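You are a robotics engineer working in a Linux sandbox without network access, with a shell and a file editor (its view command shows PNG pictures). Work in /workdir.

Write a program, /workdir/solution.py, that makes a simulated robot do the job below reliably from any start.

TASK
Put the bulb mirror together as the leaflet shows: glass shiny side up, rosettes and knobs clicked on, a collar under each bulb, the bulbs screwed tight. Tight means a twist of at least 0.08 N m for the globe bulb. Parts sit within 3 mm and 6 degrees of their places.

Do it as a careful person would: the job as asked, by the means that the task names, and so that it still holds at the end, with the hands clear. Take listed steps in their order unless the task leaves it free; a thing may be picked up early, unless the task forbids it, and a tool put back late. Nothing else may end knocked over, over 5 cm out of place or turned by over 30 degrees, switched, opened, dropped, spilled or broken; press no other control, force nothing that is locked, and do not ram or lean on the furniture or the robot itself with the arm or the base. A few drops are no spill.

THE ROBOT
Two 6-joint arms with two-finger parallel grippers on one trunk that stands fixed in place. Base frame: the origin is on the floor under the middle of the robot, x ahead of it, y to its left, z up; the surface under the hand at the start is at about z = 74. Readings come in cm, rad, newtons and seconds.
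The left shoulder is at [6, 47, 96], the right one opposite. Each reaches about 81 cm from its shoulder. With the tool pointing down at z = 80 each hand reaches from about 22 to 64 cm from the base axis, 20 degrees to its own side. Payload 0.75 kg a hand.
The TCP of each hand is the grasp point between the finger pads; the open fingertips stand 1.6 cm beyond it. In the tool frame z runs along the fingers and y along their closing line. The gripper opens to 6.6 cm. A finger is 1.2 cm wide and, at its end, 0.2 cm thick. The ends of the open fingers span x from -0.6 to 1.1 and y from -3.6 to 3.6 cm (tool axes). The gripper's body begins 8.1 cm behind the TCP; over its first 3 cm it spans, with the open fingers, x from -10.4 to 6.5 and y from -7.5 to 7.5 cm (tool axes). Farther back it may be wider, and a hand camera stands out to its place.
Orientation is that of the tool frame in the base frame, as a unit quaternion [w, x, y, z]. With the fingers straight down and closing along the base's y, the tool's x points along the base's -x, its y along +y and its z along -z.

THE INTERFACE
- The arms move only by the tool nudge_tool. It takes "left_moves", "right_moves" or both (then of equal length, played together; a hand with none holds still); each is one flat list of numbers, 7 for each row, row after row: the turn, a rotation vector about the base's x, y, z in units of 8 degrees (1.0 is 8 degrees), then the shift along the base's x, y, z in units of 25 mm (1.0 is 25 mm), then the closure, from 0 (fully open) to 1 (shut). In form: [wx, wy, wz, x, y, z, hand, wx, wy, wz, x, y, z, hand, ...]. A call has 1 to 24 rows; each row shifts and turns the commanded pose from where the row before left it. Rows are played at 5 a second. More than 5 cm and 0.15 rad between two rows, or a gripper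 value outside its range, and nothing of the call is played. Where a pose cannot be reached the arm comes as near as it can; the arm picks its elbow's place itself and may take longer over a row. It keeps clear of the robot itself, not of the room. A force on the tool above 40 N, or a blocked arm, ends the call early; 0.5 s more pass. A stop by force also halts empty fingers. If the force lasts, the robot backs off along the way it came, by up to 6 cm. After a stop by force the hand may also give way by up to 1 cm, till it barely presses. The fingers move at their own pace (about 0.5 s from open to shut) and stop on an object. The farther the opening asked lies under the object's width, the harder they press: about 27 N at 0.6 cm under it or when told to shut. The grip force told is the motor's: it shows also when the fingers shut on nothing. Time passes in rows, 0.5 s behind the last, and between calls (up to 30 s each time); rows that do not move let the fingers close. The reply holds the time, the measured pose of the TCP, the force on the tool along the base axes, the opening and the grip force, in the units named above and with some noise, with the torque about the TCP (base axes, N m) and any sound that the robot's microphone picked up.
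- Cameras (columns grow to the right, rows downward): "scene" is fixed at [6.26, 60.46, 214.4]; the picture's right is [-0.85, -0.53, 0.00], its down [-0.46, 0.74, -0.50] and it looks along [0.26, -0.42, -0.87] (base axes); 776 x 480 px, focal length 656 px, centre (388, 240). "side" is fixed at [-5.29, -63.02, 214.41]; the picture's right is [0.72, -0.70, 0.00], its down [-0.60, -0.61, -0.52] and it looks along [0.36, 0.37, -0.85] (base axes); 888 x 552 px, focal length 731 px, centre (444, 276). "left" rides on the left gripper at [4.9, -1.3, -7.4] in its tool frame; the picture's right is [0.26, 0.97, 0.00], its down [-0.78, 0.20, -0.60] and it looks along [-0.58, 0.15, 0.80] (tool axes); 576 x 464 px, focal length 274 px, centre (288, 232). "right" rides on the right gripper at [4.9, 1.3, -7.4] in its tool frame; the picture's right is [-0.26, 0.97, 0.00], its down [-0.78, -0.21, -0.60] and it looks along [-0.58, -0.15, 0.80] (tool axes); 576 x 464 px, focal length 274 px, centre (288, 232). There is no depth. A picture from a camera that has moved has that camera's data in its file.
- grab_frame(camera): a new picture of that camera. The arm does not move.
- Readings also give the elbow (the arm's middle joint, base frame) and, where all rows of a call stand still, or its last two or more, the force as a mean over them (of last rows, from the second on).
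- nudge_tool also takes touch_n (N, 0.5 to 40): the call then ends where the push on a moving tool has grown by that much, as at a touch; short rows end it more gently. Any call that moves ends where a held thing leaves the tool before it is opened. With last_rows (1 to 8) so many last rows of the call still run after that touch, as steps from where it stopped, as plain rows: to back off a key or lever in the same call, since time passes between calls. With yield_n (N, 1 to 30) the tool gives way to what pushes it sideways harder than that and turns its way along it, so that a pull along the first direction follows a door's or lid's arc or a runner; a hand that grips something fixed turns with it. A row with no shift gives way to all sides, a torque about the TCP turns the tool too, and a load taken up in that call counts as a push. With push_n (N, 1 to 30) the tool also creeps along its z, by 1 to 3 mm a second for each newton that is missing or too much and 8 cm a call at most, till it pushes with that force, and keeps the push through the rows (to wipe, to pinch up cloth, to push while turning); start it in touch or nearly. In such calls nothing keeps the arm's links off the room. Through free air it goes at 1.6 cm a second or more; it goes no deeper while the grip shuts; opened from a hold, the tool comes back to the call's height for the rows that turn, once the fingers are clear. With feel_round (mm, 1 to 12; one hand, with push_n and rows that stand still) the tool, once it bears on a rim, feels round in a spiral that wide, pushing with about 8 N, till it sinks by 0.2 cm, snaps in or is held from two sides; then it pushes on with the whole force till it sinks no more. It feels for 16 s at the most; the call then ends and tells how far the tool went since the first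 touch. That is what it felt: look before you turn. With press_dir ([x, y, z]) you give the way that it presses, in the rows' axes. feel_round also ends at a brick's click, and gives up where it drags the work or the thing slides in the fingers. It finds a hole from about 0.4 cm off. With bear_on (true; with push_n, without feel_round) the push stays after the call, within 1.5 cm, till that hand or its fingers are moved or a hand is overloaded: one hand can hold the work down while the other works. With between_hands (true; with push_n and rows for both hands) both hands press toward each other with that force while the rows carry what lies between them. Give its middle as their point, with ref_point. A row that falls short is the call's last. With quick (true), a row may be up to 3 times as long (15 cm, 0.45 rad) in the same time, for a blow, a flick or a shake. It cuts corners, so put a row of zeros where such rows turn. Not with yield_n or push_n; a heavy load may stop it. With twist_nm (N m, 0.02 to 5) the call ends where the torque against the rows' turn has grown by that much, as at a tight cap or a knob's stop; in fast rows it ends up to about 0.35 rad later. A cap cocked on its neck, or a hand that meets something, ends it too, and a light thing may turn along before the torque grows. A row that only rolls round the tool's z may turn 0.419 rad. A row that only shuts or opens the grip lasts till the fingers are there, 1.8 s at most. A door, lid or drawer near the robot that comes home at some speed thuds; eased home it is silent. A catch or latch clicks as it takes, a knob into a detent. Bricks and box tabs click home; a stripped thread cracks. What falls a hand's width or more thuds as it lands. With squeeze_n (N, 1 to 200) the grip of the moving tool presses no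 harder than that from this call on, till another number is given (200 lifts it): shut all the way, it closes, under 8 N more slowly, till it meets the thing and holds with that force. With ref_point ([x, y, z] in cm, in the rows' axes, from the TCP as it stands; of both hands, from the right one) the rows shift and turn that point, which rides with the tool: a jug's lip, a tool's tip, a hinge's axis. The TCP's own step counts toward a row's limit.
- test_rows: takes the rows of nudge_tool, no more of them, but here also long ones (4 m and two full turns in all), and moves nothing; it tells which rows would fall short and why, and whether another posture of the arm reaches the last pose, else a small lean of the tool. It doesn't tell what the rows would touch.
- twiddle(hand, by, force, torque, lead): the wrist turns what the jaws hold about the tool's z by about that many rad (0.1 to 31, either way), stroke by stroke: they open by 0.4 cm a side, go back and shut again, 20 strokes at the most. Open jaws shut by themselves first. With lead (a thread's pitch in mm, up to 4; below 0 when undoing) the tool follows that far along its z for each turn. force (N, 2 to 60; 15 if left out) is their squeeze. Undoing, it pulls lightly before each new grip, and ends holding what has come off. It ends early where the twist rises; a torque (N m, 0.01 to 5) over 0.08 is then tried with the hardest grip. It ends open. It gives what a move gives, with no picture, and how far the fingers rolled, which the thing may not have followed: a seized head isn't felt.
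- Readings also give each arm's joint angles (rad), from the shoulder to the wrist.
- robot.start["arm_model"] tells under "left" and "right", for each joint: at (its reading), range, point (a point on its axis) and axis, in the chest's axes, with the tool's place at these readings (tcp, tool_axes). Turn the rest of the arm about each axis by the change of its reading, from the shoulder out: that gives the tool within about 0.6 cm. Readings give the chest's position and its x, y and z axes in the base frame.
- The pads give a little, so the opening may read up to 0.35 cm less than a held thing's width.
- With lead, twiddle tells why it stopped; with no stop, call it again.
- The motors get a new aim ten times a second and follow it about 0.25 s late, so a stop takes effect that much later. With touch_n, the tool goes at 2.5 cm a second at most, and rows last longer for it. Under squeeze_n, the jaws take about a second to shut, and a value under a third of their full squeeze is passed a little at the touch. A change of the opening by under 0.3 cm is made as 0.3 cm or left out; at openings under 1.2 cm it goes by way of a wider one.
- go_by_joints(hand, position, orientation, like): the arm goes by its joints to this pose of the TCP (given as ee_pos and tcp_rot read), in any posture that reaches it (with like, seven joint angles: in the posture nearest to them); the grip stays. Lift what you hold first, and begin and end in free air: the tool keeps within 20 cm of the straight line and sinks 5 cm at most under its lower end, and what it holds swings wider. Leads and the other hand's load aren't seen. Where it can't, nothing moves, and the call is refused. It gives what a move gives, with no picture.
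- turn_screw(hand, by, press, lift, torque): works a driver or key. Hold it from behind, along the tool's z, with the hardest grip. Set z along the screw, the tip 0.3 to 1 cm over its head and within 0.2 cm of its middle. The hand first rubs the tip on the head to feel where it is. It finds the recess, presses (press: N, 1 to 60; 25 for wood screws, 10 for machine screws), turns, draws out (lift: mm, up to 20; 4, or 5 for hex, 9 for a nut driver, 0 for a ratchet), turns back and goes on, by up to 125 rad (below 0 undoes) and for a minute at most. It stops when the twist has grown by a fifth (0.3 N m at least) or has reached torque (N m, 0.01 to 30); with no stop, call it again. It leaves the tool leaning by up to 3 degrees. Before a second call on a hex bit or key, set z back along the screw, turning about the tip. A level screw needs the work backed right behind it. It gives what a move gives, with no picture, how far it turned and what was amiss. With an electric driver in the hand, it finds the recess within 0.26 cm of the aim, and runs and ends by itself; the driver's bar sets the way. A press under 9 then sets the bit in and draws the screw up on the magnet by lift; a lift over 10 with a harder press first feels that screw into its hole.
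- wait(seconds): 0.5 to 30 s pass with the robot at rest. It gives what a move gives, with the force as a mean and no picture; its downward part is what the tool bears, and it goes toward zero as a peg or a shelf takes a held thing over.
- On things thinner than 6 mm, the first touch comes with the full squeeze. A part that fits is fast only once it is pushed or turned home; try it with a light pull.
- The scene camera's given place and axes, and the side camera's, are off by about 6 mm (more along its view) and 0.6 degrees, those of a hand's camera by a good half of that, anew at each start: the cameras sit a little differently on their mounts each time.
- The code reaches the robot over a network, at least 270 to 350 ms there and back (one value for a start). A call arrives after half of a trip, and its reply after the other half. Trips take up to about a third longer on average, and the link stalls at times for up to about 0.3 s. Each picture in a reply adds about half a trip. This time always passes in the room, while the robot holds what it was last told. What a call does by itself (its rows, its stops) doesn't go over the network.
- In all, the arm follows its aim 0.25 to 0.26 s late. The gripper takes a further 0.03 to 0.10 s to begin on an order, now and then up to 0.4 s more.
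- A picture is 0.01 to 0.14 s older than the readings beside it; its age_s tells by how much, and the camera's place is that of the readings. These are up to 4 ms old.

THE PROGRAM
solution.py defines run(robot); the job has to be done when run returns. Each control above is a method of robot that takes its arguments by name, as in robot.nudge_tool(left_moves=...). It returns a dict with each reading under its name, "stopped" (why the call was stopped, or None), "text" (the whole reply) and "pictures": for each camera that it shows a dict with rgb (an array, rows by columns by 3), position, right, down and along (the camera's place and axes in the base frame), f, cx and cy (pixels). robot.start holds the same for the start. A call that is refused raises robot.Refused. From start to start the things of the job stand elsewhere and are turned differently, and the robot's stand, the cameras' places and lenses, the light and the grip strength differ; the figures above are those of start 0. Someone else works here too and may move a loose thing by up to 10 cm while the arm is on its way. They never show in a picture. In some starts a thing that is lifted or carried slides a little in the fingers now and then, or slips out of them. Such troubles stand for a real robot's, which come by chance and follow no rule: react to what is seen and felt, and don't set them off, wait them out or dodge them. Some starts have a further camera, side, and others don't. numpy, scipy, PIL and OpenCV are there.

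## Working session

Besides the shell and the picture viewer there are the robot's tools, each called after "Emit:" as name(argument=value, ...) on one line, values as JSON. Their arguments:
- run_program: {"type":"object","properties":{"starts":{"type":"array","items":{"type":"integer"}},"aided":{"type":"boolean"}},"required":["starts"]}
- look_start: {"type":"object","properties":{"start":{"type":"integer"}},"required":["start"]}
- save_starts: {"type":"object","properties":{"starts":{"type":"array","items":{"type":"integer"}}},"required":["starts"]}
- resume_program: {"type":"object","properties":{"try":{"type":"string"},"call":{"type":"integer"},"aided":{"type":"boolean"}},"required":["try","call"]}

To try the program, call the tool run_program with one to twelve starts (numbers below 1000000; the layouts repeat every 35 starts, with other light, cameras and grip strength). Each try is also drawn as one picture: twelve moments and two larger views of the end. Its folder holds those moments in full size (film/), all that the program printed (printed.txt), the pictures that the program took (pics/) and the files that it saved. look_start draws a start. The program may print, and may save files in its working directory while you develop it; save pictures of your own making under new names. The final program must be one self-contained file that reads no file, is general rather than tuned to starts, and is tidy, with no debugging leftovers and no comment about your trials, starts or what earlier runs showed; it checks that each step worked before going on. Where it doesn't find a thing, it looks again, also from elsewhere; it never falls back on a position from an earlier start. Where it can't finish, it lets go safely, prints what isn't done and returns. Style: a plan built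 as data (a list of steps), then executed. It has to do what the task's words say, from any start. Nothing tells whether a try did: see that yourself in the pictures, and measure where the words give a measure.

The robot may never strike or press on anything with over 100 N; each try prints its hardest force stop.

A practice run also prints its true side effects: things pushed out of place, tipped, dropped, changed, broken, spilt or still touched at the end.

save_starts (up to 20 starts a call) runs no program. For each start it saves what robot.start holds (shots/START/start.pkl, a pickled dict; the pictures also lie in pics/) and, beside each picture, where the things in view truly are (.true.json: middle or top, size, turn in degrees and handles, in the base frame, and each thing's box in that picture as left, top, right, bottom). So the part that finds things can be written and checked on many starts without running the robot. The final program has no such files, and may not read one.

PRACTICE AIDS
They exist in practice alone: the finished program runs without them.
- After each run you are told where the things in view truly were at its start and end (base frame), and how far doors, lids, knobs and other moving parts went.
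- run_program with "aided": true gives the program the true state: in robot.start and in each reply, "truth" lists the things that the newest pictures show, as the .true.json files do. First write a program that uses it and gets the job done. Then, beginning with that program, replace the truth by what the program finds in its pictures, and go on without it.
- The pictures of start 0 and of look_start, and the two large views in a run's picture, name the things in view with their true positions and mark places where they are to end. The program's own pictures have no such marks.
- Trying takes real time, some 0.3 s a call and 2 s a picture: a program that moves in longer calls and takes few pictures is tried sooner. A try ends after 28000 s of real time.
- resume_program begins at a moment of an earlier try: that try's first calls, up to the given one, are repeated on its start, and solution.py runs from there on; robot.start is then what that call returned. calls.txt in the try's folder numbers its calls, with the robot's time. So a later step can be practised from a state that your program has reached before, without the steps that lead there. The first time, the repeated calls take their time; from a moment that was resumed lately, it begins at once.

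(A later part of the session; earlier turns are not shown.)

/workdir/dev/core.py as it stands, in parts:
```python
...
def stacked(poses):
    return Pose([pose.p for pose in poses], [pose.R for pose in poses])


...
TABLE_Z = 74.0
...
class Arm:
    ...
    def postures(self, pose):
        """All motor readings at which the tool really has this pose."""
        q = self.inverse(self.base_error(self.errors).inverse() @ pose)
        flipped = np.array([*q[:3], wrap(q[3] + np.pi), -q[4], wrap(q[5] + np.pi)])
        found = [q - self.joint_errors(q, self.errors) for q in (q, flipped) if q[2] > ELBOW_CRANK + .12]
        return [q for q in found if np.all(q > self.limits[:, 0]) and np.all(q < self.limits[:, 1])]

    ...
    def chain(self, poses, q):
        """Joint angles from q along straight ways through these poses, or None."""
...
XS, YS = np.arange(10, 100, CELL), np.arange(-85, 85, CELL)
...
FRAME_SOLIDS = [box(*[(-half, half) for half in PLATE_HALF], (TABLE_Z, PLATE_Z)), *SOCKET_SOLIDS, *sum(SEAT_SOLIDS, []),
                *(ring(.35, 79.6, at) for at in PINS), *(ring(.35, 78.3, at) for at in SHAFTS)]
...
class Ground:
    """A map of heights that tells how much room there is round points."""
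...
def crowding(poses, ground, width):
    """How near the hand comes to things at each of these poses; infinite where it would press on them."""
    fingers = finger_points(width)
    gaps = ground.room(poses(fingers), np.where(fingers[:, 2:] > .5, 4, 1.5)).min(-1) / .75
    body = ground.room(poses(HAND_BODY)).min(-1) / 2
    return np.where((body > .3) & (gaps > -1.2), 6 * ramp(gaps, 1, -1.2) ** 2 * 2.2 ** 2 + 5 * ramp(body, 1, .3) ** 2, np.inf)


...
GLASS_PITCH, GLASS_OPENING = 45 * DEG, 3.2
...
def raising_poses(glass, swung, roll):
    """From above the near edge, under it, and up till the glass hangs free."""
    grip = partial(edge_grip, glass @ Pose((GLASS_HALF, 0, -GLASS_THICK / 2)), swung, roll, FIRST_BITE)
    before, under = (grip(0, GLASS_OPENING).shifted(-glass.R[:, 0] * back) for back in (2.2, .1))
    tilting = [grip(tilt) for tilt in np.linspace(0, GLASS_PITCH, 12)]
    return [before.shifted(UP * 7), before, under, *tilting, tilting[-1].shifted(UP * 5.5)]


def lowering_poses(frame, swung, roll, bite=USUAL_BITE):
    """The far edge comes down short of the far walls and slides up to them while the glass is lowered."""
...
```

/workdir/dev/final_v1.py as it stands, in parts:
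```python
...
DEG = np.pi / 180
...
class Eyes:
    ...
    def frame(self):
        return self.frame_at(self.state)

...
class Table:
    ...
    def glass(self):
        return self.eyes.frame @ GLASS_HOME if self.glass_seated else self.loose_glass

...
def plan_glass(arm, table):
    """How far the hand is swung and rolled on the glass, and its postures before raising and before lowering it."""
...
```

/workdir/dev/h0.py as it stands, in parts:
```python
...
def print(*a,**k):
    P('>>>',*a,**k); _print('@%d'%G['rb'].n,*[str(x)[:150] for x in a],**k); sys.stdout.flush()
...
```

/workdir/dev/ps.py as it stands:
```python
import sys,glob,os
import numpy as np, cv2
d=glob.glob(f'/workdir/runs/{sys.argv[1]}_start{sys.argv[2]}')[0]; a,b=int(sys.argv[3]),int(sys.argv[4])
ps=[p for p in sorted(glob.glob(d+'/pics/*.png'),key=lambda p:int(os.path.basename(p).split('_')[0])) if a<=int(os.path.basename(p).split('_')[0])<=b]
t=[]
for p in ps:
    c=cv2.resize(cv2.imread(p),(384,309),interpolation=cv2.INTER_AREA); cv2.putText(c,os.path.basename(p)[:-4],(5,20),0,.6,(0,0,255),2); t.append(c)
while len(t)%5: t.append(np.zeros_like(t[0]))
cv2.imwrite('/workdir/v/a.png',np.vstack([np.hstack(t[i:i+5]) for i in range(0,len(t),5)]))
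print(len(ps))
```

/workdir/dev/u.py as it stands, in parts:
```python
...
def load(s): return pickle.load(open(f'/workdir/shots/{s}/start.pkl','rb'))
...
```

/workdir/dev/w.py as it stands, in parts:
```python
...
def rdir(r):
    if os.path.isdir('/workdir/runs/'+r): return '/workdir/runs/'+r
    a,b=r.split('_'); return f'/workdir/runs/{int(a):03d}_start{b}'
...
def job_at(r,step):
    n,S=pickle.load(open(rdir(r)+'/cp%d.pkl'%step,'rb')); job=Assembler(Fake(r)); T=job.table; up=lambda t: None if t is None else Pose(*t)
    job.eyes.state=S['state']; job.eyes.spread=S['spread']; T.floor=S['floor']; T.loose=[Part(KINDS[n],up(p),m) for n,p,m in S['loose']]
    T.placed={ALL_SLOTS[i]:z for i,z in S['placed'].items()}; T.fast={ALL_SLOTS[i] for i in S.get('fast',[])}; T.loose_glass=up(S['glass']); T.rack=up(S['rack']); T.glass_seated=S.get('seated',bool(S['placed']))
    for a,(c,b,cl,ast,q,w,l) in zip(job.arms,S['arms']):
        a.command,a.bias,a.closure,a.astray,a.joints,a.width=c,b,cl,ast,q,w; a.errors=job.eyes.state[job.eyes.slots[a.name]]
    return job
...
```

```bash
cd /workdir/dev; cat h0.py; cat w.py; cat lib0.py
```

```text
# development harness: logging, checkpoints
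import os, traceback, json, glob
START=int(os.getcwd().split('start')[-1].split('_')[0]) if 'start' in os.getcwd() else -1
CFG=json.load(open('/workdir/dev/cfg.json'))
KINDS={k.name:k for k in (BULB,COLLAR,ROSETTE,WHITE_KNOB,ORANGE_KNOB,STAND)}
pp=lambda P: None if P is None else (P.p,P.R)
up=lambda t: None if t is None else Pose(*t)
def state_of(job):
    T=job.table
    return dict(state=job.eyes.state.copy(),spread=job.eyes.spread.copy(),floor=None if T.floor is None else T.floor.astype(np.float32),loose=[(p.kind.name,pp(p.pose),p.match) for p in T.loose],
      placed={ALL_SLOTS.index(s):z for s,z in T.placed.items()},fast=[ALL_SLOTS.index(s) for s in T.fast],glass=pp(T.loose_glass),seated=T.glass_seated,rack=pp(T.rack),arms=[(a.command,a.bias,a.closure,a.astray,a.joints,a.width,a.load and (a.load.kind.name,pp(a.load.pose))) for a in job.arms])
def restore(job,S):
    T=job.table; job.first_place=Eyes.frame_at(S["state"]).p; job.eyes.state=S['state']; job.eyes.spread=S['spread']; T.floor=S['floor']; T.loose=[Part(KINDS[n],up(p),m) for n,p,m in S['loose']]
    T.placed={ALL_SLOTS[i]:z for i,z in S['placed'].items()}; T.fast={ALL_SLOTS[i] for i in S.get('fast',[])}; T.loose_glass=up(S['glass']); T.rack=up(S['rack']); T.glass_seated=S.get('seated',bool(S['placed']))
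    for a,(c,b,cl,ast,q,w,l) in zip(job.arms,S['arms']):
        a.command,a.bias,a.closure,a.astray,a.joints,a.width=c,b,cl,ast,q,w; a.errors=job.eyes.state[job.eyes.slots[a.name]]; a.load=l and Part(KINDS[l[0]],up(l[1]))
DF=open('detail.txt','w') if START>=0 else sys.stdout
def P(*a,**k): _print(*a,**k,file=DF); DF.flush()
_print=print
def print(*a,**k):
    P('>>>',*a,**k); _print('@%d'%G['rb'].n,*[str(x)[:150] for x in a],**k); sys.stdout.flush()
class Rec:
    def __init__(s,robot,start=None,n=0):
        s.r=robot; s.Refused=robot.Refused; s.start=start or robot.start; s.n=n; s.t=0; s.f=open('log.pkl','wb'); s.truth=None
        pickle.dump({k:({c:dict(p) for c,p in v.items()} if k=='pictures' else v) for k,v in s.start.items()},open('start.pkl','wb'))
    def __getattr__(s,n):
        def f(**k):
            r=getattr(s.r,n)(**k); s.n+=1; s.t=r.get('t',s.t); s.truth=r.get('truth',s.truth); s.last=r
            if 'left_moves' in k: G['F']=G.get('F',[])[-12:]+[r['left_ft_force']]
            pickle.dump((s.n,n,k,{a:b for a,b in r.items() if a!='pictures'}),s.f); s.f.flush()
            if r.get('heard','snap')!='snap' or 'out of reach' in r['text']: print('!!',r.get('heard',''),[l[58:130] for l in r['text'].split('\n') if 'out of reach' in l] or '')
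            return r
        return f
def hook(cls,name,after=None,before=None):
    old=getattr(cls,name) if cls else globals()[name]
    def new(*a,**k):
        if before: before(*a,**k)
        r=old(*a,**k)
        if after: after(r,*a,**k)
        return r
    setattr(cls,name,new) if cls else globals().__setitem__(name,new)
G={}
def lean_in(held): return np.arctan2(-held.axis[0],-held.axis[2])/DEG
def near_truth(part):
    T=[t for t in (G['rb'].truth or []) if part.kind.name in t['name'] and 'frame' not in t['name'] and (part.kind is not BULB or 'globe' in t['name'])]
    c=part.pose((0,0,part.kind.height/2)); F=[t for t in (G['rb'].truth or []) if 'frame' in t['name']]
    if not T or not F: return ''
    c=c-[*(G['job'].eyes.frame.p[:2]-F[0]['centre'][:2]),0]; t=min(T,key=lambda t:norm(t['centre']-c))
    return ' truth%s t%d'%(np.round((c-t['centre'])*10).astype(int),t['tilt']) if norm(c-t['centre'])<3 else ''
def saw(v,eyes,arm,*a):
    j=G['job']; S=state_of(j); S['floor']=None; S['spread']=S['spread'].astype(np.float32)
    pickle.dump(dict(n=G['rb'].n,tag=G.get('tag'),arm=arm.name,jpg=cv2.imencode('.png',v.rgb)[1],f=v.f,centre=v.centre,pose=pp(v.pose),tool=pp(v.tool),reg=v.registered,S=S,truth=G['rb'].truth),G['vf']); G['vf'].flush()
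    G['regs']=G.get('regs','')+'-+'[v.registered]
def desc(p): return '%s%s m%.2f'%(np.round(p.centre,1),'' if p.axis[2]>.999 else ' t%.0f a%.0f'%(angle_between(p.axis,UP)/DEG,heading(p.axis)/DEG),p.match)
def install():
    hook(Eyes,'look',saw)
    hook(None,'plan_hop',lambda h,*a: P('  hop',h and '%s %s lean %.0f tw %.0f open %.1f -> %s cost %.1f'%(h.arm.name,desc(h.part),np.arctan2(-h.grip.pose.R[2,0],-h.grip.pose.R[2,2])/DEG,np.arcsin(h.grip.pose.R[2,1])/DEG,h.grip.opening,'goal' if h.site.slot is h.goal else np.round(h.site.pose.p,1),h.cost),'@%d'%G['rb'].n))
    hook(None,'plan_strokes',lambda h,*a: P('  strokes',h and (h[0].name,round(np.arctan2(-h[1].pose.R[2,0],-h[1].pose.R[2,2])/DEG),h[2][[0,-1]]/DEG)))
    hook(None,'plan_glass',lambda h,*a: P('  glassplan',h))
    hook(None,'fit_glass',lambda r,*a: P('  glass',(G['job'].eyes.frame.inverse()@r[0]).p,turn_of((G['job'].eyes.frame.inverse()@r[0]).R)/DEG,'%.2f'%r[1],[(t['centre'],t['yaw'],t['tilt']) for t in (G['rb'].truth or []) if 'glass' in t['name'] or 'frame' in t['name']] or ''))
    hook(Fitter,'find_again',lambda r,j,v,p: P('   again',np.round((r.centre-p.centre)*10,1),'%.0f'%(angle_between(r.axis,p.axis)/DEG),near_truth(r)))
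    hook(None,'fit_load',lambda r,v,l,g: P('   load %.2f'%r.match,r.centre,'lean %.0f y %.0f'%(lean_in(r),np.arcsin(r.axis[1])/DEG),'reg' if v.registered else '',near_truth(r.seen_from(v.tool))))
    def at_slot(tag):
        def f(r,a,*x,**k):
            if G.get('in'): P(' %s%s'%(tag,np.round(((G['job'].eyes.frame.inverse()@a.pose)(a.load.pose.p)-(*G['in'].at,G['in'].home))*10).astype(int)),(str(G['rb'].last['stopped'])[29:60] if tag=='F' else ''),end='')
        return f
    hook(Arm,'creep',at_slot('c')); hook(Arm,'lean_on',at_slot('L')); hook(Arm,'dip',at_slot('d')); hook(Arm,'hover',at_slot('h')); hook(Fitter,'sits_in',lambda r,*a: r or print('sits_in no'))
    def inned(r,j,a,slot,*x):
        G['in']=None; P(' F',G['rb'].last[a.name+'_ft_force'][2],a.heard)
        if not r: print('set_in',slot.kind.name,r,a.heard)
    hook(Fitter,'press_home',lambda r,j,s: P('  pressed',s.kind.name,[round(x[2]) for x in G['F'][-12:]]))
    hook(Fitter,'set_in',inned,lambda j,a,slot,*x: (G.update({'in':slot}),P('   in',end='')))
    hook(Hands,'map_table',lambda r,j: P('  found',{k:[round(p.match,2) for p in j.table.loose if p.kind.name==k] for k in KINDS}))
    hook(Hands,'search',lambda r,j,k: P('  search',k.name,[desc(p) for p in j.table.loose if p.kind is k]))
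    hook(Hands,'look_closer',lambda r,j,p: P('  closer',p.kind.name,desc(p),'->',desc(j.table.loose[-1]) if j.table.loose and j.table.loose[-1].kind is p.kind and norm(j.table.loose[-1].centre-p.centre)<3 else None))
    def fitted(r,views,guess,*a,**k):
        if sys._getframe(2).f_code.co_name=='find_again': P('   m%.2f'%r.match,end='')
        if sys._getframe(2).f_code.co_name=='offset_in': P('   at %s m%.2f'%(guess.kind.name,r.match),np.round((r.centre-guess.centre)*10,1),''.join('-+'[v.registered] for v in views))
    hook(None,'fit_part',fitted)
    def gripped(r,a,w,sq=None):
        if G.get('tag','').startswith('screw') and w>1: P(' %.2f'%G.get('tw',0),end='')
    hook(Arm,'grip',gripped,lambda a,*x: G.update(tw=a.twist))
class Stop(Exception): pass
def run(robot):
    global TRIES
    C={**CFG.get('*',{}),**CFG.get(str(START),{})}; first=0; TRIES=C.get('tries',TRIES); plan=build_plan(); index={id(s):i for i,s in enumerate(plan)}
    if 'at' in C:
        d='/workdir/runs/'+C['at'][0]; n=C['at'][1]; f=open(d+'/looks.pkl','rb')
        while (L:=pickle.load(f))['n']!=n: pass
        S=L['S']; S['spread']=S['spread'].astype(float); S['floor']=pickle.load(open(sorted(glob.glob(d+'/cp*.pkl'),key=os.path.getmtime)[-1],'rb'))[1]['floor']
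        rb=Rec(robot,pickle.load(open(d+'/start.pkl','rb')),n); job=Assembler(rb); restore(job,S)
        G.update(rb=rb,job=job,vf=open('looks.pkl','wb')); install(); return experiment(job)
    if 'resume' in C:
        d='/workdir/runs/'+C['resume'][0]; first=C['resume'][1]; n,S=pickle.load(open(f'{d}/cp{first}.pkl','rb')); rb=Rec(robot,pickle.load(open(d+'/start.pkl','rb')),n)
        job=Assembler(rb); restore(job,S)
    else: rb=Rec(robot); job=Assembler(rb)
    G.update(rb=rb,job=job,vf=open('looks.pkl','wb')); install()
    plan=[s for i,s in enumerate(plan) if i not in C.get('skip',[]) and i<=C.get('last',99) and (i>=first or s.done and s.is_done(job))]
    def before(step,job):
        i=index[id(step)]; P('  regs',G.get('regs'),'cpu %.0f'%(time.process_time()-G.get('t0',0))); G.update({'tag':step.name,'in':None,'regs':'','t0':time.process_time()})
        if not os.path.exists(f'cp{i}.pkl'): pickle.dump((rb.n,state_of(job)),open(f'cp{i}.pkl','wb'))
        P(f'#{i} call {rb.n} t {rb.t:.0f} {step.name}')
    hook(Step,'carry_out',None,before)
    try:
        execute(job,plan); pickle.dump((rb.n,state_of(job)),open('cp%d.pkl'%(C.get('last',98)+1),'wb')); P('#end call',rb.n)
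        with suppress(Trouble,robot.Refused): job.stand_clear()
    except Exception: _print(traceback.format_exc()[-900:])
    print('left',[index[id(s)] for s in plan if not s.is_done(job)],'cpu %.0f'%time.process_time())
# helpers for harness runs
from vv import *
import core, sys, os
KINDS={k.name:k for k in (BULB,COLLAR,ROSETTE,WHITE_KNOB,ORANGE_KNOB,STAND)}
def rdir(r):
    if os.path.isdir('/workdir/runs/'+r): return '/workdir/runs/'+r
    a,b=r.split('_'); return f'/workdir/runs/{int(a):03d}_start{b}'
def stream(p):
    out=[]
    with open(p,'rb') as f:
        while True:
            try: out.append(pickle.load(f))
            except Exception: return out
def raw_looks(r):
    with open(rdir(r)+'/looks.pkl','rb') as f:
        while True:
            try: yield pickle.load(f)
            except Exception: return
def looks(r,keep=None):
    return list(ilooks(r,keep))
def ilooks(r,keep=None):
    for L in raw_looks(r):
        if keep is not None and not (keep(L) if callable(keep) else L['n'] in keep): continue
        p,R=L['pose']; c=L['centre']
        v=View(dict(rgb=cv2.imdecode(L['jpg'],1),f=L['f'],cx=c[0]+.5,cy=c[1]+.5,position=p,right=R[:,0],down=R[:,1],along=R[:,2]))
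        S=L['S']; v.tool=Pose(*L['tool']); fr=S['state']; v.frame=Pose((fr[0],fr[1],0),rot_z(fr[2])); v.tag=L['tag']; v.arm=L['arm']; v.registered=L['reg']; v.n=L['n']; v.S=S; v.truth=L['truth']
        A=S['arms'][L['arm']=='right']; v.opening=A[5]; v.load=A[6] and Part(KINDS[A[6][0]],Pose(*A[6][1]))
        v.hide([v.tool(s) for s in finger_solids(v.opening)]); yield v
def log(r): return stream(rdir(r)+'/log.pkl')
def label(v):
    im=v.rgb.copy(); cv2.putText(im,'%d %s %s'%(v.n,v.arm[0],'+' if v.registered else '-'),(5,22),0,.7,(255,0,0),2); return im
def calls(r,a,b):
    for n,name,k,rep in log(r):
        if a<=n<=b:
            arms=[x for x in ('left','right') if x+'_moves' in k or k.get('hand')==x]
            s=''
            for x in arms:
                s+=' %s n%d %s w%.2f F%s M%s'%(x[0],len(k.get(x+'_moves',[]))//7,np.array(rep[x+'_ee_pos']),rep[x+'_width'],np.round(rep[x+'_ft_force']),np.array(rep[x+'_moment']))
            print(n,name[:5],'%.1f'%rep.get('t',0),s,{a:b for a,b in k.items() if 'moves' not in a and a not in('position','like','orientation','hand')} or '',rep.get('heard',''),rep['stopped'] or '')
def lsheet(r,ns,cols=3,k=.75,name='a'):
    sheet(name,[label(v) for v in ilooks(r,ns)],cols,k)
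class Fake:
    def __init__(s,r): s.start=pickle.load(open(rdir(r)+'/start.pkl','rb'))
def track(r,a,b,name='left',pt=TIP):
    V=looks(r); arm=Arm(Fake(r),name); sl=slice(3,24) if name=='left' else slice(24,45)
    for n,c,k,rep in log(r):
        if a<=n<=b and name+'_moves' in k:
            v=[v for v in V if v.n<n][-1]; arm.errors=v.S['state'][sl]; arm.read(rep); P=v.frame.inverse()@arm.pose
            print(n,'n%d'%(len(k[name+'_moves'])//7),P(pt),'z',P.R[:,2],'w%.2f'%arm.width,'q',arm.joints,'F',np.round(rep[name+'_ft_force']),rep.get('heard',''),[(np.array(t['centre'])-v.frame.p,t['yaw'],t['tilt']) for t in rep.get('truth',[]) if 'glass' in t['name']] if 0 else '')
def overlay(v,part,size=330,half=None):
    pts=outline(v,v.pose,part.solids)[0]
    if len(part.kind.rim): pts=np.vstack([pts,near_rim(v,part)[0]])
    im=crop(v,part.centre,half or part.kind.radius*1.7,[],size,pts=[pts]); cv2.putText(im,'%d %.2f'%(v.n,part.match),(5,22),0,.7,(0,255,0),2); return im
def loads(r,ns=None,name='a',cols=5):
    ims=[]
    for v in looks(r):
        if v.load and (ns is None or v.n in ns):
            v.hidden[:]=False; g=grips_of(v.load.kind)[0]; s=fit_load(v,v.load,g); ims.append(overlay(v,s.seen_from(v.tool)))
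    sheet(name,ims,cols)
def pecks(r,a,b,name,slot):
    V=looks(r); arm=Arm(Fake(r),name); sl=slice(3,24) if name=='left' else slice(24,45)
    v=[v for v in V if v.n<=a][-1]; v.hidden[:]=False; load=fit_load(v,v.load,grips_of(v.load.kind)[0]); arm.errors=v.S['state'][sl]
    for n,c,k,rep in log(r):
        if a<=n<=b and name+'_moves' in k:
            arm.read(rep); P=v.frame.inverse()@arm.pose; d=(P(load.pose.p)-(*slot.at,slot.top))*10; az=heading(P.R[:,0]*-1)
            print(n,'n%d'%(len(k[name+'_moves'])//7),np.round(rot_z(az).T@d,1),'tilt %.1f'%(angle_between(P.R@load.axis,UP)/DEG),np.round(rep[name+'_ft_force']),rep.get('heard',''))
def tensions(r,a,b,name,show=True):
    V=looks(r); arm=Arm(Fake(r),name); v=[v for v in V if v.n<=a][-1]; A=v.S['arms'][name=='right']; cmd=A[0].copy(); q0=A[4]; P=arm.forward(cmd); out=[]
    for n,c,k,rep in log(r):
        if v.n<n<=b and name+'_moves' in k:
            c0=cmd.copy(); rows=np.reshape(k[name+'_moves'],(-1,7))
            for row in rows:
                P=P.moved(np.r_[row[3:6]*2.5,row[:3]*8*DEG])
                for _ in range(3): cmd=cmd+np.linalg.solve(arm.jacobian(cmd),arm.forward(cmd).step_to(P))
            arm.read(rep); out.append((n,len(rows),cmd-c0,arm.joints-q0,cmd-arm.joints-arm.sag(arm.joints),np.array(rep[name+'_ft_force']),arm.joints.copy()))
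            if n>=a and show: print(n,'n%d'%len(rows),'dc',np.round((cmd-c0)*1000,1)[:3],'dq',np.round((arm.joints-q0)*1000,1),'T',np.round(out[-1][4]*1000,1))
            q0=arm.joints.copy()
    return out
def truth_err(v,part):
    T=[t for t in (v.truth or []) if part.kind.name in t['name'] and 'frame' not in t['name'] and (part.kind.name!='bulb' or 'globe' in t['name'])]
    c=part.pose((0,0,part.kind.height/2)); t=min(T,key=lambda t:norm(t['centre']-c)); return (c-t['centre'])*10
def moves(r,name='frame',tol=.15):
    last=None
    for n,c,k,rep in log(r):
        for t in rep.get('truth') or []:
            if name in t['name']:
                cur=np.r_[t['centre'],t['yaw']*.25]
                if last is None or abs(cur-last).max()>tol: print(n,t['centre'],t['yaw'],end=' | '); last=cur
    print()
def job_at(r,step):
    n,S=pickle.load(open(rdir(r)+'/cp%d.pkl'%step,'rb')); job=Assembler(Fake(r)); T=job.table; up=lambda t: None if t is None else Pose(*t)
    job.eyes.state=S['state']; job.eyes.spread=S['spread']; T.floor=S['floor']; T.loose=[Part(KINDS[n],up(p),m) for n,p,m in S['loose']]
    T.placed={ALL_SLOTS[i]:z for i,z in S['placed'].items()}; T.fast={ALL_SLOTS[i] for i in S.get('fast',[])}; T.loose_glass=up(S['glass']); T.rack=up(S['rack']); T.glass_seated=S.get('seated',bool(S['placed']))
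    for a,(c,b,cl,ast,q,w,l) in zip(job.arms,S['arms']):
        a.command,a.bias,a.closure,a.astray,a.joints,a.width=c,b,cl,ast,q,w; a.errors=job.eyes.state[job.eyes.slots[a.name]]
    return job
def lean_of(g): return np.arctan2(-g.pose.R[2,0],-g.pose.R[2,2])/DEG
def heightmap(job,name='a',ground=None):
    h=(ground or job.table.ground()).heights; im=cv2.applyColorMap((np.clip((h-74)/10,0,1)**.5*255).astype(np.uint8),cv2.COLORMAP_TURBO)[::-1,::-1,::-1]
    return np.ascontiguousarray(im)
def restore(job,S):
    T=job.table; up=lambda t: None if t is None else Pose(*t)
    job.eyes.state=S['state'].copy(); job.eyes.spread=S['spread'].astype(float); job.eyes.spread=(job.eyes.spread+job.eyes.spread.T)/2+np.eye(45)*1e-9; T.loose=[Part(KINDS[n],up(p),m) for n,p,m in S['loose']]
    T.placed={ALL_SLOTS[i]:z for i,z in S['placed'].items()}; T.fast={ALL_SLOTS[i] for i in S.get('fast',[])}; T.loose_glass=up(S['glass']); T.rack=up(S['rack']); T.glass_seated=S.get('seated',bool(S['placed']))
    for a,(c,b,cl,ast,q,w,l) in zip(job.arms,S['arms']):
        a.command,a.bias,a.closure,a.astray,a.joints,a.width=c,b,cl,ast,q,w; a.errors=job.eyes.state[job.eyes.slots[a.name]]; a.load=l and Part(KINDS[l[0]],up(l[1]))
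def relook(job,L,shift=(0,0,0),doubt=0):
    restore(job,L['S']); arm=job.arms[L['arm']=='right']; E=job.eyes; E.state[:3]+=shift; E.doubt_frame(doubt)
    P=arm.forward(arm.joints)@E.mounts[arm.name]; c=L['centre']
    E.grab=lambda name: View(dict(rgb=cv2.imdecode(L['jpg'],1),f=L['f'],cx=c[0]+.5,cy=c[1]+.5,position=P.p,right=P.R[:,0],down=P.R[:,1],along=P.R[:,2]))
    v=job.look(arm); v.n=L['n']; v.arm=L['arm']; v.frame=E.frame; return v,arm
def short(k): return k.replace('the ','').replace(' at ','').replace('screw tight','T').replace('set ','').replace('.0','').replace(' 14.8)','L').replace(' -14.8)','R').replace(' 10.1)','L').replace(' -10.1)','R')[:16]
def marks_image(job,v,arm):
    im=v.rgb.copy(); M=job.table.landmarks(v,[arm.load.seen_from(v.tool)] if arm.load else [])
    for m,col in zip(M,((255,0,0),(0,255,0))):
        for p in m.outline(job.eyes.frame.inverse()@v.pose)[1]: cv2.circle(im,tuple((p*8).round().astype(int)),8,col,-1,cv2.LINE_AA,3)
    cv2.putText(im,'%d %s %s'%(v.n,v.arm[0],'+' if v.registered else '-'),(5,22),0,.7,(255,0,0),2); return im
import numpy as np, time, os, pickle
from scipy.spatial.transform import Rotation as Rot
def quat(R):
    q=Rot.from_matrix(R).as_quat(); return [float(q[3]),float(q[0]),float(q[1]),float(q[2])]
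def mat(q): return Rot.from_quat([q[1],q[2],q[3],q[0]]).as_matrix()
def tool(az,tilt,roll=0):
    R0=np.diag([-1.,1,-1])
    return Rot.from_euler('z',az,degrees=True).as_matrix()@Rot.from_euler('y',-tilt,degrees=True).as_matrix()@R0@Rot.from_euler('z',roll,degrees=True).as_matrix()
class Log:
    def __init__(s,robot):
        s.r=robot; s.Refused=robot.Refused; s.start=robot.start; s.f=open('log.pkl','wb'); s.put('start',{},robot.start)
    def put(s,n,k,r):
        r=dict(r); r['pictures']={c:dict(p) for c,p in r.get('pictures',{}).items()}
        pickle.dump((n,k,r),s.f); s.f.flush()
    def __getattr__(s,n):
        def f(**k):
            r=getattr(s.r,n)(**k); s.put(n,k,r); return r
        return f
def readlog(d):
    out=[]
    with open(f'{d}/log.pkl','rb') as f:
        while True:
            try: out.append(pickle.load(f))
            except Exception: return out
```

```bash
cd /workdir/runs; python3 - <<'EOF'
import glob,os
ps=sorted(glob.glob('/workdir/runs/045_start703/pics/*.png'),key=lambda p:int(os.path.basename(p).split('_')[0]))
print([os.path.basename(p)[:-4] for p in ps if 880<int(os.path.basename(p).split('_')[0])<1050])
EOF
```

```text
['884_right', '888_right', '892_left', '897_left', '899_left', '901_left', '909_left', '913_left', '915_left', '970_left', '977_left', '980_right', '982_right', '984_right', '986_right', '988_right', '990_right', '992_right', '994_right', '997_right', '999_right', '1011_left', '1014_right', '1016_right', '1018_right', '1020_right', '1022_right', '1024_right', '1026_right', '1028_right', '1031_right', '1036_left', '1039_right', '1041_right', '1043_right', '1045_right', '1047_right', '1049_right']
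```

```bash
python3 /workdir/dev/ps.py 045 703 980 1026
```

```text
18
```

View /workdir/v/a.png

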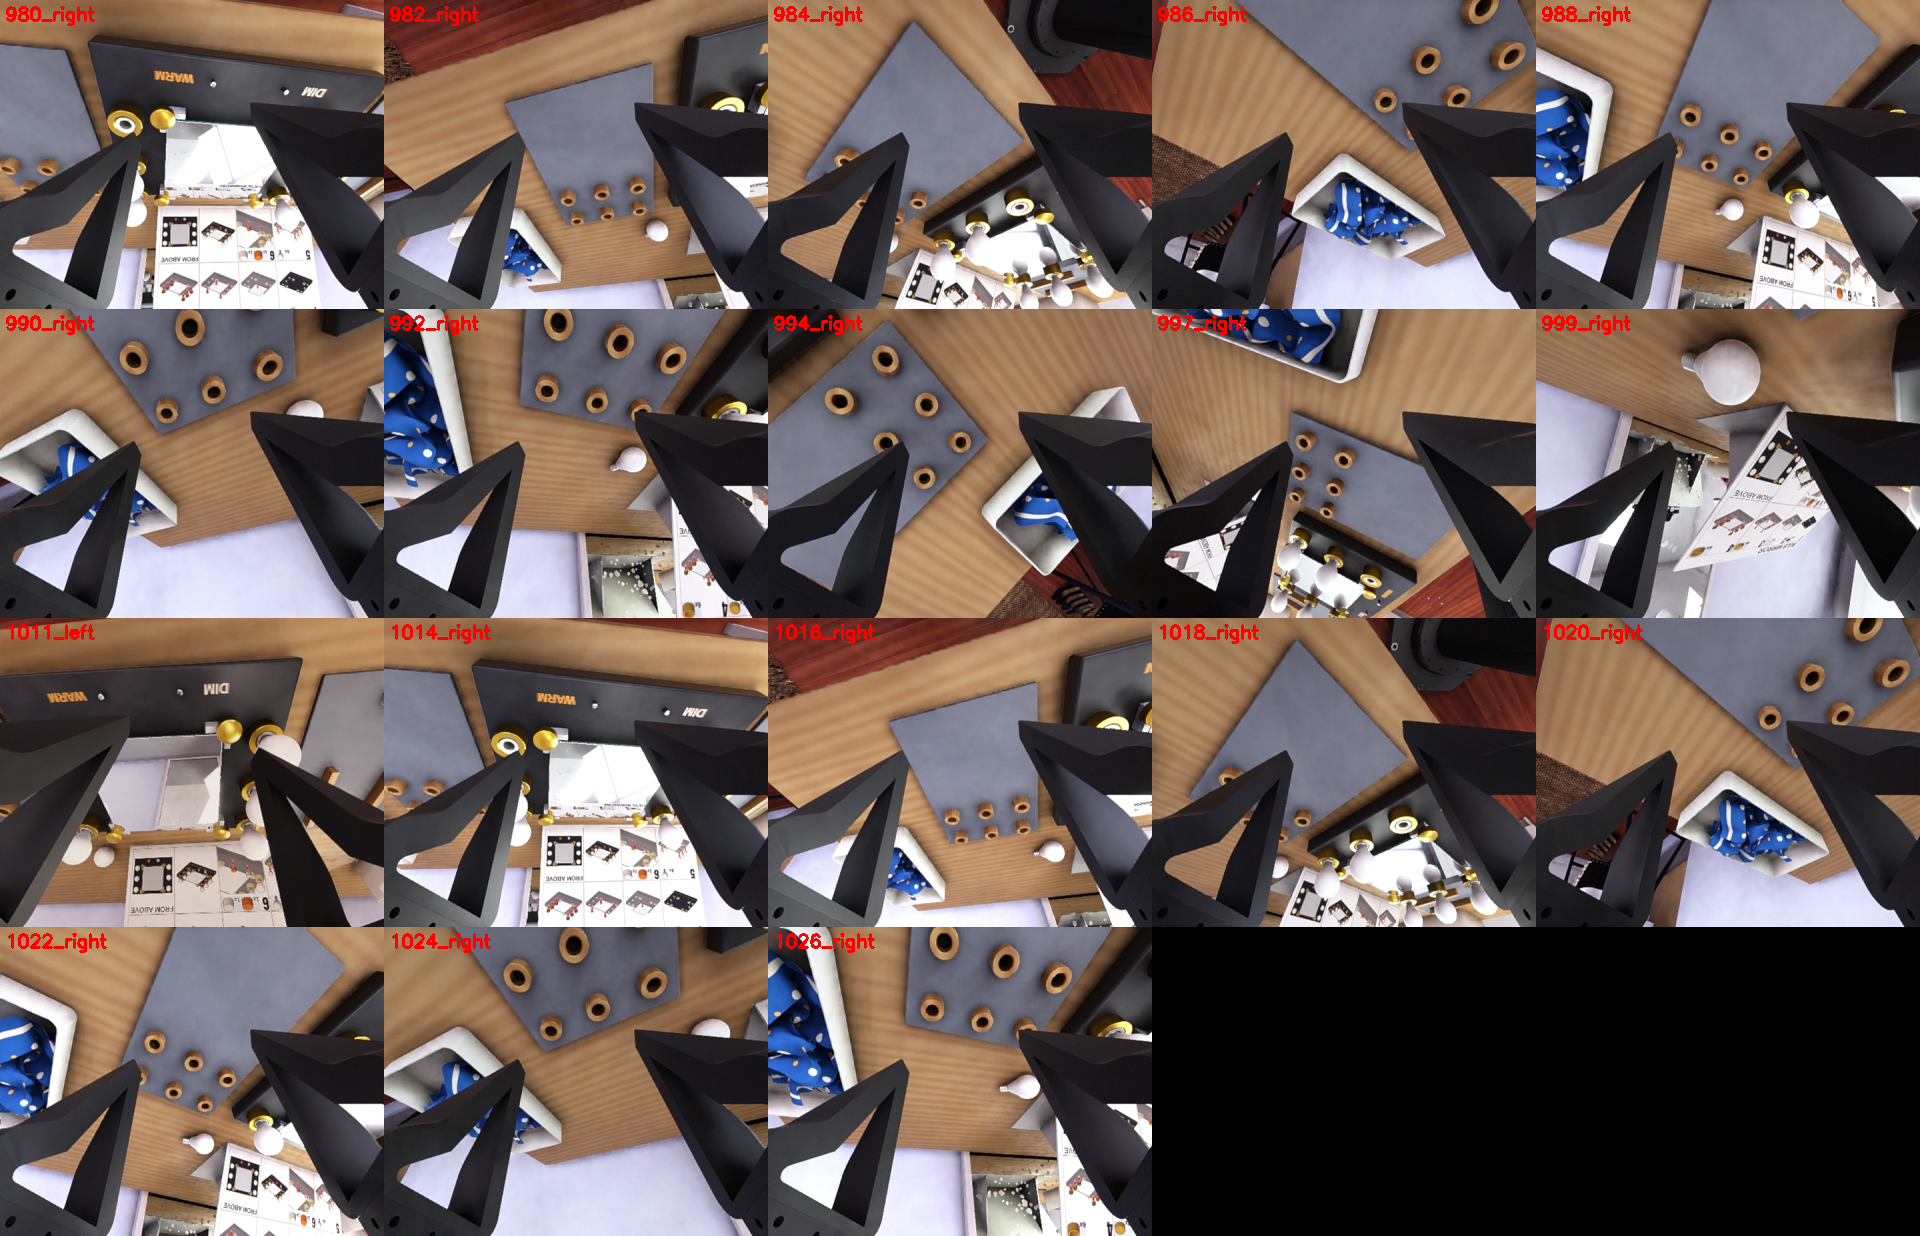

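```bash
cd /workdir; ls shots | wc -l; ls shots/3; ls shots/3/pics; grep -l "true.json" dev/*.py | tr '\n' ' '; python3 -c "
import json,glob
print(json.dumps(json.load(open(glob.glob('/workdir/shots/3/pics/*scene.true.json')[0])))[:1500])"; df -h /workdir | tail -1; du -sh shots runs
```

```text
35
pics
start.pkl
000_left.json
000_left.png
000_left.true.json
000_right.json
000_right.png
000_right.true.json
000_scene.json
000_scene.png
000_scene.true.json
000_side.json
000_side.png
000_side.true.json
dev/u.py {"time_s": 0.0, "things": [{"name": "bulb mirror frame", "centre": [47.6, 8.6, 76.8], "size": [36.0, 29.0, 5.6], "yaw": -91.0, "tilt": 0, "foot_top_z": [74.0, 79.6], "box": [326, 188, 480, 326]}, {"name": "square looking glass", "centre": [56.9, 41.7, 76.8], "size": [19.0, 19.0, 0.4], "yaw": -90.0, "tilt": 0, "foot_top_z": [76.6, 77.0], "box": [257, 277, 357, 365]}, {"name": "bulb collar", "centre": [45.8, -15.9, 75.9], "size": [4.2, 4.0, 2.2], "yaw": -90.0, "tilt": 0, "foot_top_z": [74.8, 77.0]}, {"name": "bulb collar", "centre": [45.8, -22.5, 75.9], "size": [4.2, 4.0, 2.2], "yaw": -90.0, "tilt": 0, "foot_top_z": [74.8, 77.0], "box": [464, 177, 472, 186]}, {"name": "bulb collar", "centre": [45.8, -29.1, 75.9], "size": [4.2, 4.0, 2.2], "yaw": -90.0, "tilt": 0, "foot_top_z": [74.8, 77.0], "box": [468, 166, 482, 178]}, {"name": "bulb collar", "centre": [35.2, -14.0, 75.9], "size": [4.2, 4.0, 2.2], "yaw": 41.0, "tilt": 0, "foot_top_z": [74.8, 77.0], "box": [474, 211, 488, 226]}, {"name": "bulb collar", "centre": [38.8, -22.5, 75.9], "size": [4.2, 4.0, 2.2], "yaw": -90.0, "tilt": 0, "foot_top_z": [74.8, 77.0], "box": [477, 187, 492, 202]}, {"name": "bulb collar", "centre": [33.7, -32.0, 75.6], "size": [4.2, 4.0, 2.2], "yaw": 130.0, "tilt": 15, "foot_top_z": [73.9, 77.3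], "box": [506, 175, 521, 190]}, {"name": "globe bulb", "centre": [61.8, -15.9, 78.6], "size": [4.5, 4.5, 7.7], "yaw": -90.0, "tilt": 0, "foot_top_z": [74.8, 82.5], "box": [403, 160, 417, 177]}, {"name": "globe bulb
/dev/vda        252G   14G   68G  17% /
214M	shots
12G	runs
```

```bash
cd /workdir/runs; python3 - <<'EOF'
import glob,collections
L=collections.defaultdict(list)
for p in sorted(glob.glob('*/cp3.pkl')):
    r,s=p.split('/')[0].split('_start'); L[int(s)%35].append(r[1:]+'_'+s)
print({k:v[-1] for k,v in sorted(L.items())}); print([k for k in range(35) if k not in L or int(L[k][-1][:2])<36])
EOF
cat /workdir/dev/u.py | head -30; cat /workdir/dev/vv.py
```

```text
{0: '43_105', 1: '43_106', 2: '43_107', 3: '41_73', 4: '43_109', 5: '43_110', 7: '43_112', 8: '41_43', 9: '31_44', 11: '42_81', 12: '30_47', 13: '31_48', 14: '40_49', 15: '30_50', 16: '43_121', 17: '43_122', 18: '40_53', 19: '42_54', 22: '41_57', 23: '43_128', 25: '41_60', 26: '43_131', 28: '42_63', 29: '43_134', 31: '43_136'}
[6, 9, 10, 12, 13, 15, 20, 21, 24, 27, 30, 32, 33, 34]
import pickle, json, numpy as np, cv2, glob
def load(s): return pickle.load(open(f'/workdir/shots/{s}/start.pkl','rb'))
def truth(s):
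    out=[]
    for f in sorted(glob.glob(f'/workdir/shots/{s}/pics/*.true.json')):
        for t in json.load(open(f))['things']:
            if not any(o['name']==t['name'] and o['centre']==t['centre'] for o in out): out.append(t)
    return out
def save(name,rgb,k=1):
    if k!=1: rgb=cv2.resize(rgb,None,fx=k,fy=k,interpolation=cv2.INTER_CUBIC)
    cv2.imwrite('/workdir/v/'+name+'.png',rgb[:,:,::-1])
def proj(p,X):
    d=np.asarray(X,float)-p['position']; z=d@p['along']
    return np.stack([p['cx']+p['f']*(d@p['right'])/z,p['cy']+p['f']*(d@p['down'])/z],-1)
def ortho(p,z,x0,x1,y0,y1,s):
    xs=np.arange(x1,x0,-1/s); ys=np.arange(y1,y0,-1/s)
    X=np.stack([*np.meshgrid(xs,ys,indexing='ij'),np.full((len(xs),len(ys)),z)],-1)
    uv=proj(p,X).astype(np.float32)
    return cv2.remap(p['rgb'],uv[...,0]-.5,uv[...,1]-.5,cv2.INTER_CUBIC)
from lib0 import *
def last(): return sorted(glob.glob('/workdir/runs/*'))[-1]
def pics(d,cam=None):
    return [(i,c,p) for i,(n,k,r) in enumerate(readlog(d)) if i for c,p in r['pictures'].items() if cam in (None,c)]
def sheet(name,ims,cols=3,k=1):
    h=max(i.shape[0] for i in ims); w=max(i.shape[1] for i in ims)
    ims=[np.pad(i,((0,h-i.shape[0]),(0,w-i.shape[1]),(0,0))) for i in ims]
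    while len(ims)%cols: ims.append(ims[0]*0)
    save(name,np.vstack([np.hstack(ims[i:i+cols]) for i in range(0,len(ims),cols)]),k)
from u import *
from core import *
np.set_printoptions(precision=2,suppress=True,linewidth=170)
def views(run):
    out=[]
    for tag,name,rgb,f,c,p,R,tp,tR,fr,reg,w,others in pickle.load(open(f'/workdir/runs/{run}/views.pkl','rb')):
        v=View(dict(rgb=rgb,f=f,cx=c[0]+.5,cy=c[1]+.5,position=p,right=R[:,0],down=R[:,1],along=R[:,2]))
        v.tool=Pose(tp,tR); v.frame=Pose((fr[0],fr[1],0),rot_z(fr[2])); v.tag=tag; v.arm=name; v.registered=reg; v.opening=w; v.others=others
        out.append(v)
    return out
def crop(v,at,half,lines=(),size=400,gain=1,pts=()):
    c,d=v.project(np.asarray(at,float)); h=half*v.f/d; k=size/(2*h)
    M=np.array([[k,0,size/2-k*c[0]],[0,k,size/2-k*c[1]]])
    im=cv2.warpAffine(v.rgb,M,(size,size),flags=cv2.INTER_CUBIC)
    if gain!=1: im=(255*(im/255.)**(1/gain)).astype(np.uint8)
    for L in lines:
        p=v.project(L)[0]*k+M[:,2]
        cv2.polylines(im,[(p*8).round().astype(np.int32)],True,(0,255,0),1,cv2.LINE_AA,3)
    for P in pts:
        for p in v.project(np.reshape(P,(-1,3)))[0]*k+M[:,2]: cv2.circle(im,tuple((p*8).round().astype(int)),8,(255,0,0),-1,cv2.LINE_AA,3)
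    return im
def tri(pairs):
    A=np.zeros((3,3)); b=np.zeros(3)
    for v,px in pairs:
        r=v.ray(px); M=np.eye(3)-np.outer(r,r); A+=M; b+=M@v.pose.p
    return np.linalg.solve(A,b)
```

```bash
cd /workdir/dev; cat > q50.py <<'EOF'
from w import *
import collections,time
def layouts():
    L=collections.defaultdict(list)
    for p in sorted(glob.glob('/workdir/runs/*/cp3.pkl')):
        r,s=p.split('/')[-2].split('_start'); L[int(s)%35].append(r[1:]+'_'+s)
    return L
def job3(r):
    return job_at(r,4 if os.path.exists(rdir(r)+'/cp4.pkl') and int(r[:2])>=42 else 3)
def all_errors():
    seen={}
    for rs in layouts().values():
        for r in rs: seen[r.split('_')[1]]=pickle.load(open(rdir(r)+'/cp3.pkl','rb'))[1]['state']
    return list(seen.values())
def set_errors(job,state):
    job.eyes.state[3:]=state[3:]
    for a in job.arms: a.errors=job.eyes.state[job.eyes.slots[a.name]]
if __name__=='__main__':
    E=all_errors(); print(len(E))
    for k,rs in sorted(layouts().items())[int(sys.argv[1])::2]:
        job=job3(rs[-1]); out=[]
        for e in E[::3]:
            set_errors(job,e); p=plan_glass(job.left,job.table); out.append('X' if p is None else '%d%s'%(round(p[0]/DEG/10),'+-'[p[1]<0]))
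        print(k,job.eyes.frame.p[:2],job.table.glass.p[:2],' '.join(out),flush=True)
EOF
(OMP_NUM_THREADS=1 timeout 550 python3 q50.py 0 > /tmp/o0 2>&1 & OMP_NUM_THREADS=1 timeout 550 python3 q50.py 1 > /tmp/o1 2>&1; wait); cat /tmp/o0 /tmp/o1 | sort -n
```

```text
0 [45.3 -5.2] [51.24 25.93] 0- 0- 0- 0- 0- 0- 0- 0- 0- 0- 0- 0-
1 [42.52 -4.75] [50.05 26.19] 0- 0- 0- 0- 0- 0- 0- 0- 0- 0- 0- 0-
2 [39.28  4.36] [44.68 36.37] -4+ -4+ -4+ -4+ -4+ -4+ -4+ -4+ -4+ -4+ -4+ -4+
3 [48.25  8.32] [57.81 41.33] 1- 1- 1- 1- 1- 1- 1- 1- 1- 1- 1- 1-
4 [45.15  0.58] [51.64 31.9 ] 0- 0- 0- 0- 0- 0- 0- 0- 0- 0- 0- 0-
5 [48.22  3.39] [51.76 36.82] 1- 1- 1- 1- 1- 1- 1- 1- 1- 1- 1- 1-
7 [47.82 13.85] [50.6  46.18] -1- -1- -1- -1- -1- -2- -2- -1- -1- -1- -1- -1-
8 [46.95 15.35] [50.33 46.12] 1+ 1+ 1+ 1+ 1+ 1+ 1+ 1+ 1+ 1+ 1+ 1+
9 [42.77  3.98] [51.05 36.59] 0+ 0+ 0+ 0+ 0+ 0- 0- 0+ 0+ 0- 0+ 0-
11 [54.17  3.37] [60.84 36.02] 0- 0- 0- 0- 0- 0- 0- 0- 0- 0- 0- 0-
12 [50.62 -0.4 ] [56.09 31.77] 1- 1- 0+ 1- 1- 1- 1- 1- 1- 1- 1- 1-
13 [45.16 -5.63] [53.82 27.07] 0+ 0+ 0+ 0+ 0+ 0+ 0+ 0+ 0+ 0+ 0+ 0+
14 [47.   0.3] [51.45 31.5 ] 1- 1- 1- 1- 1- 1- 1- 1- 1- 1- 1- 1-
15 [47.68  5.18] [51.1  36.33] 1- 1- 1- 1- 1- 1- 1- 1- 1- 1- 1- 1-
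16 [50.21  0.79] [55.68 31.16] 1- 1- 1- 1- 1- 1- 1- 1- 1- 1- 1- 1-
17 [42.47 -2.48] [50.53 31.35] 1- 1- 1- 1- 1- 1- 1- 1- 1- 1- 1- 1-
18 [41.64 15.25] [50.84 46.47] -2+ -2+ -2+ -2+ -2+ -2+ -2+ -2+ -2+ -2+ -2+ -2+
19 [53.39 -3.54] [60.27 26.83] -1+ -1+ -1+ -1+ -1+ -1+ -1+ -1+ -1+ -1+ -1+ -1+
22 [47.89  9.21] [58.15 42.07] 1- 1- 1- 1- 1- 1- 1- 1- 1- 1- 1- 1-
23 [40.65  9.75] [49.91 41.53] 0- 0- 0- 0- 0- 0- 0- 0- 0- 0- 0- 0-
25 [50.76 -0.95] [55.42 31.15] 0- 0- 0- 0- 0- 0- 0- 0- 0- 0- 0- 0-
26 [46.31  4.02] [56.59 36.83] 1- 1- 1- 1- 1- 1- 1- 1- 1- 1- 1- 1-
28 [52.02 -0.29] [55.28 30.86] 0+ 0- 0+ 0+ 0+ 0- 0- 0+ 0+ 0- 0+ 0-
29 [51.03  8.42] [60.24 42.27] 1- 1- 1- 1- 1- 1- 1- 1- 1- 1- 1- 1-
31 [46.69 -4.61] [51.04 26.68] 0+ 0+ -1+ 0+ 0+ 0+ 0+ 0+ 0+ 0+ 0+ 0+
34
34
```

```bash
cd /workdir/dev; cat > q51.py <<'EOF'
from q50 import *
job=job3('43_107'); T=job.table; arm=job.left
for wall in (16.5,13.5):
    fl=T.floor.copy(); fl[(XS<16.5)&(XS>=wall)]=TABLE_Z
    ground=Ground(fl,[s for p in T.loose for s in p.solids]+[T.eyes.frame(s) for s in FRAME_SOLIDS])
    for sw in np.arange(-50,31,10):
        o=[]
        for roll in (np.pi/2,-np.pi/2):
            st=raising_poses(T.glass,sw*DEG,roll),lowering_poses(T.eyes.frame,sw*DEG,roll)
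            cr=crowding(stacked(st[0][1:3]),ground,GLASS_OPENING).max()
            ch=[[arm.chain(p,q) for q in arm.postures(p[0])] for p in st]
            o.append('cr %.1f %s'%(cr,[[c is not None and (round(np.array(c)[:,1].min(),2),round(np.array(c)[:,2].max(),2)) for c in x] for x in ch]))
        print(wall,sw,str(o).replace('np.float64','').replace('(','').replace(')',''))
print(arm.limits.T)
EOF
python3 q51.py; cd /workdir/runs; python3 - <<'EOF'
import glob,os
ps=sorted(glob.glob('/workdir/runs/045_start701/pics/*.png'),key=lambda p:int(os.path.basename(p).split('_')[0]))
print([os.path.basename(p)[:-4] for p in ps[-40:]])
EOF
```

```text
16.5 -50 ['cr inf [[False, -0.04, 2.69], [False, 0.19, 2.21]]', 'cr inf [[-0.02, 2.67, False], [False, 0.2, 2.21]]']
16.5 -40 ['cr 19.7 [[False, -0.15, 2.76], [0.19, 2.16, 0.19, 2.16]]', 'cr inf [[-0.13, 2.75, False], [0.18, 2.17, 0.18, 2.17]]']
16.5 -30 ['cr inf [[False, -0.23, 2.81], [0.21, 2.08, 0.21, 2.08]]', 'cr inf [[-0.22, 2.81, False], [0.2, 2.09, 0.2, 2.09]]']
16.5 -20 ['cr inf [[False, -0.28, 2.83], [0.26, 1.97]]', 'cr inf [[-0.27, 2.83, False], [0.25, 1.99]]']
16.5 -10 ['cr inf [[-0.28, 2.8, False], [0.34, 1.83]]', 'cr inf [[False, False], [0.32, 1.86]]']
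16.5 0 ['cr inf [[-0.24, 2.74, False], [0.44, 1.67]]', 'cr inf [[False, -0.25, 2.76], [0.41, 1.7]]']
16.5 10 ['cr inf [[-0.17, 2.65, False], [0.55, 1.49]]', 'cr inf [[False, -0.19, 2.67], [0.53, 1.53]]']
16.5 20 ['cr inf [[-0.07, 2.55, False], [0.69, 1.28, False]]', 'cr inf [[False, -0.1, 2.57], [False, 0.66, 1.32]]']
16.5 30 ['cr inf [[0.03, 2.43, False], [0.86, 1.04, False]]', 'cr inf [[False, 0.01, 2.46], [False, 0.83, 1.09]]']
13.5 -50 ['cr inf [[False, -0.04, 2.69], [False, 0.19, 2.21]]', 'cr inf [[-0.02, 2.67, False], [False, 0.2, 2.21]]']
13.5 -40 ['cr 19.6 [[False, -0.15, 2.76], [0.19, 2.16, 0.19, 2.16]]', 'cr inf [[-0.13, 2.75, False], [0.18, 2.17, 0.18, 2.17]]']
13.5 -30 ['cr inf [[False, -0.23, 2.81], [0.21, 2.08, 0.21, 2.08]]', 'cr 23.7 [[-0.22, 2.81, False], [0.2, 2.09, 0.2, 2.09]]']
13.5 -20 ['cr inf [[False, -0.28, 2.83], [0.26, 1.97]]', 'cr inf [[-0.27, 2.83, False], [0.25, 1.99]]']
13.5 -10 ['cr inf [[-0.28, 2.8, False], [0.34, 1.83]]', 'cr inf [[False, False], [0.32, 1.86]]']
13.5 0 ['cr 5.2 [[-0.24, 2.74, False], [0.44, 1.67]]', 'cr 7.0 [[False, -0.25, 2.76], [0.41, 1.7]]']
13.5 10 ['cr inf [[-0.17, 2.65, False], [0.55, 1.49]]', 'cr inf [[False, -0.19, 2.67], [0.53, 1.53]]']
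13.5 20 ['cr inf [[-0.07, 2.55, False], [0.69, 1.28, False]]', 'cr inf [[False, -0.1, 2.57], [False, 0.66, 1.32]]']
13.5 30 ['cr inf [[0.03, 2.43, False], [0.86, 1.04, False]]', 'cr 10.0 [[False, 0.01, 2.46], [False, 0.83, 1.09]]']
[[-3.05 -1.82  0.03 -3.05 -1.83 -3.05]
 [ 3.05  1.22  3.11  3.05  2.2   3.05]]
['955_right', '957_right', '959_right', '961_right', '967_right', '970_right', '972_right', '979_right', '983_right', '985_right', '1038_right', '1041_left', '1047_left', '1050_left', '1056_left', '1063_left', '1066_right', '1069_left', '1071_left', '1073_left', '1080_left', '1083_left', '1089_left', '1096_left', '1099_right', '1102_left', '1104_left', '1106_left', '1112_left', '1114_left', '1116_left', '1129_left', '1133_left', '1136_right', '1148_right', '1152_left', '1159_left', '1161_left', '1163_left', '1177_left']
```

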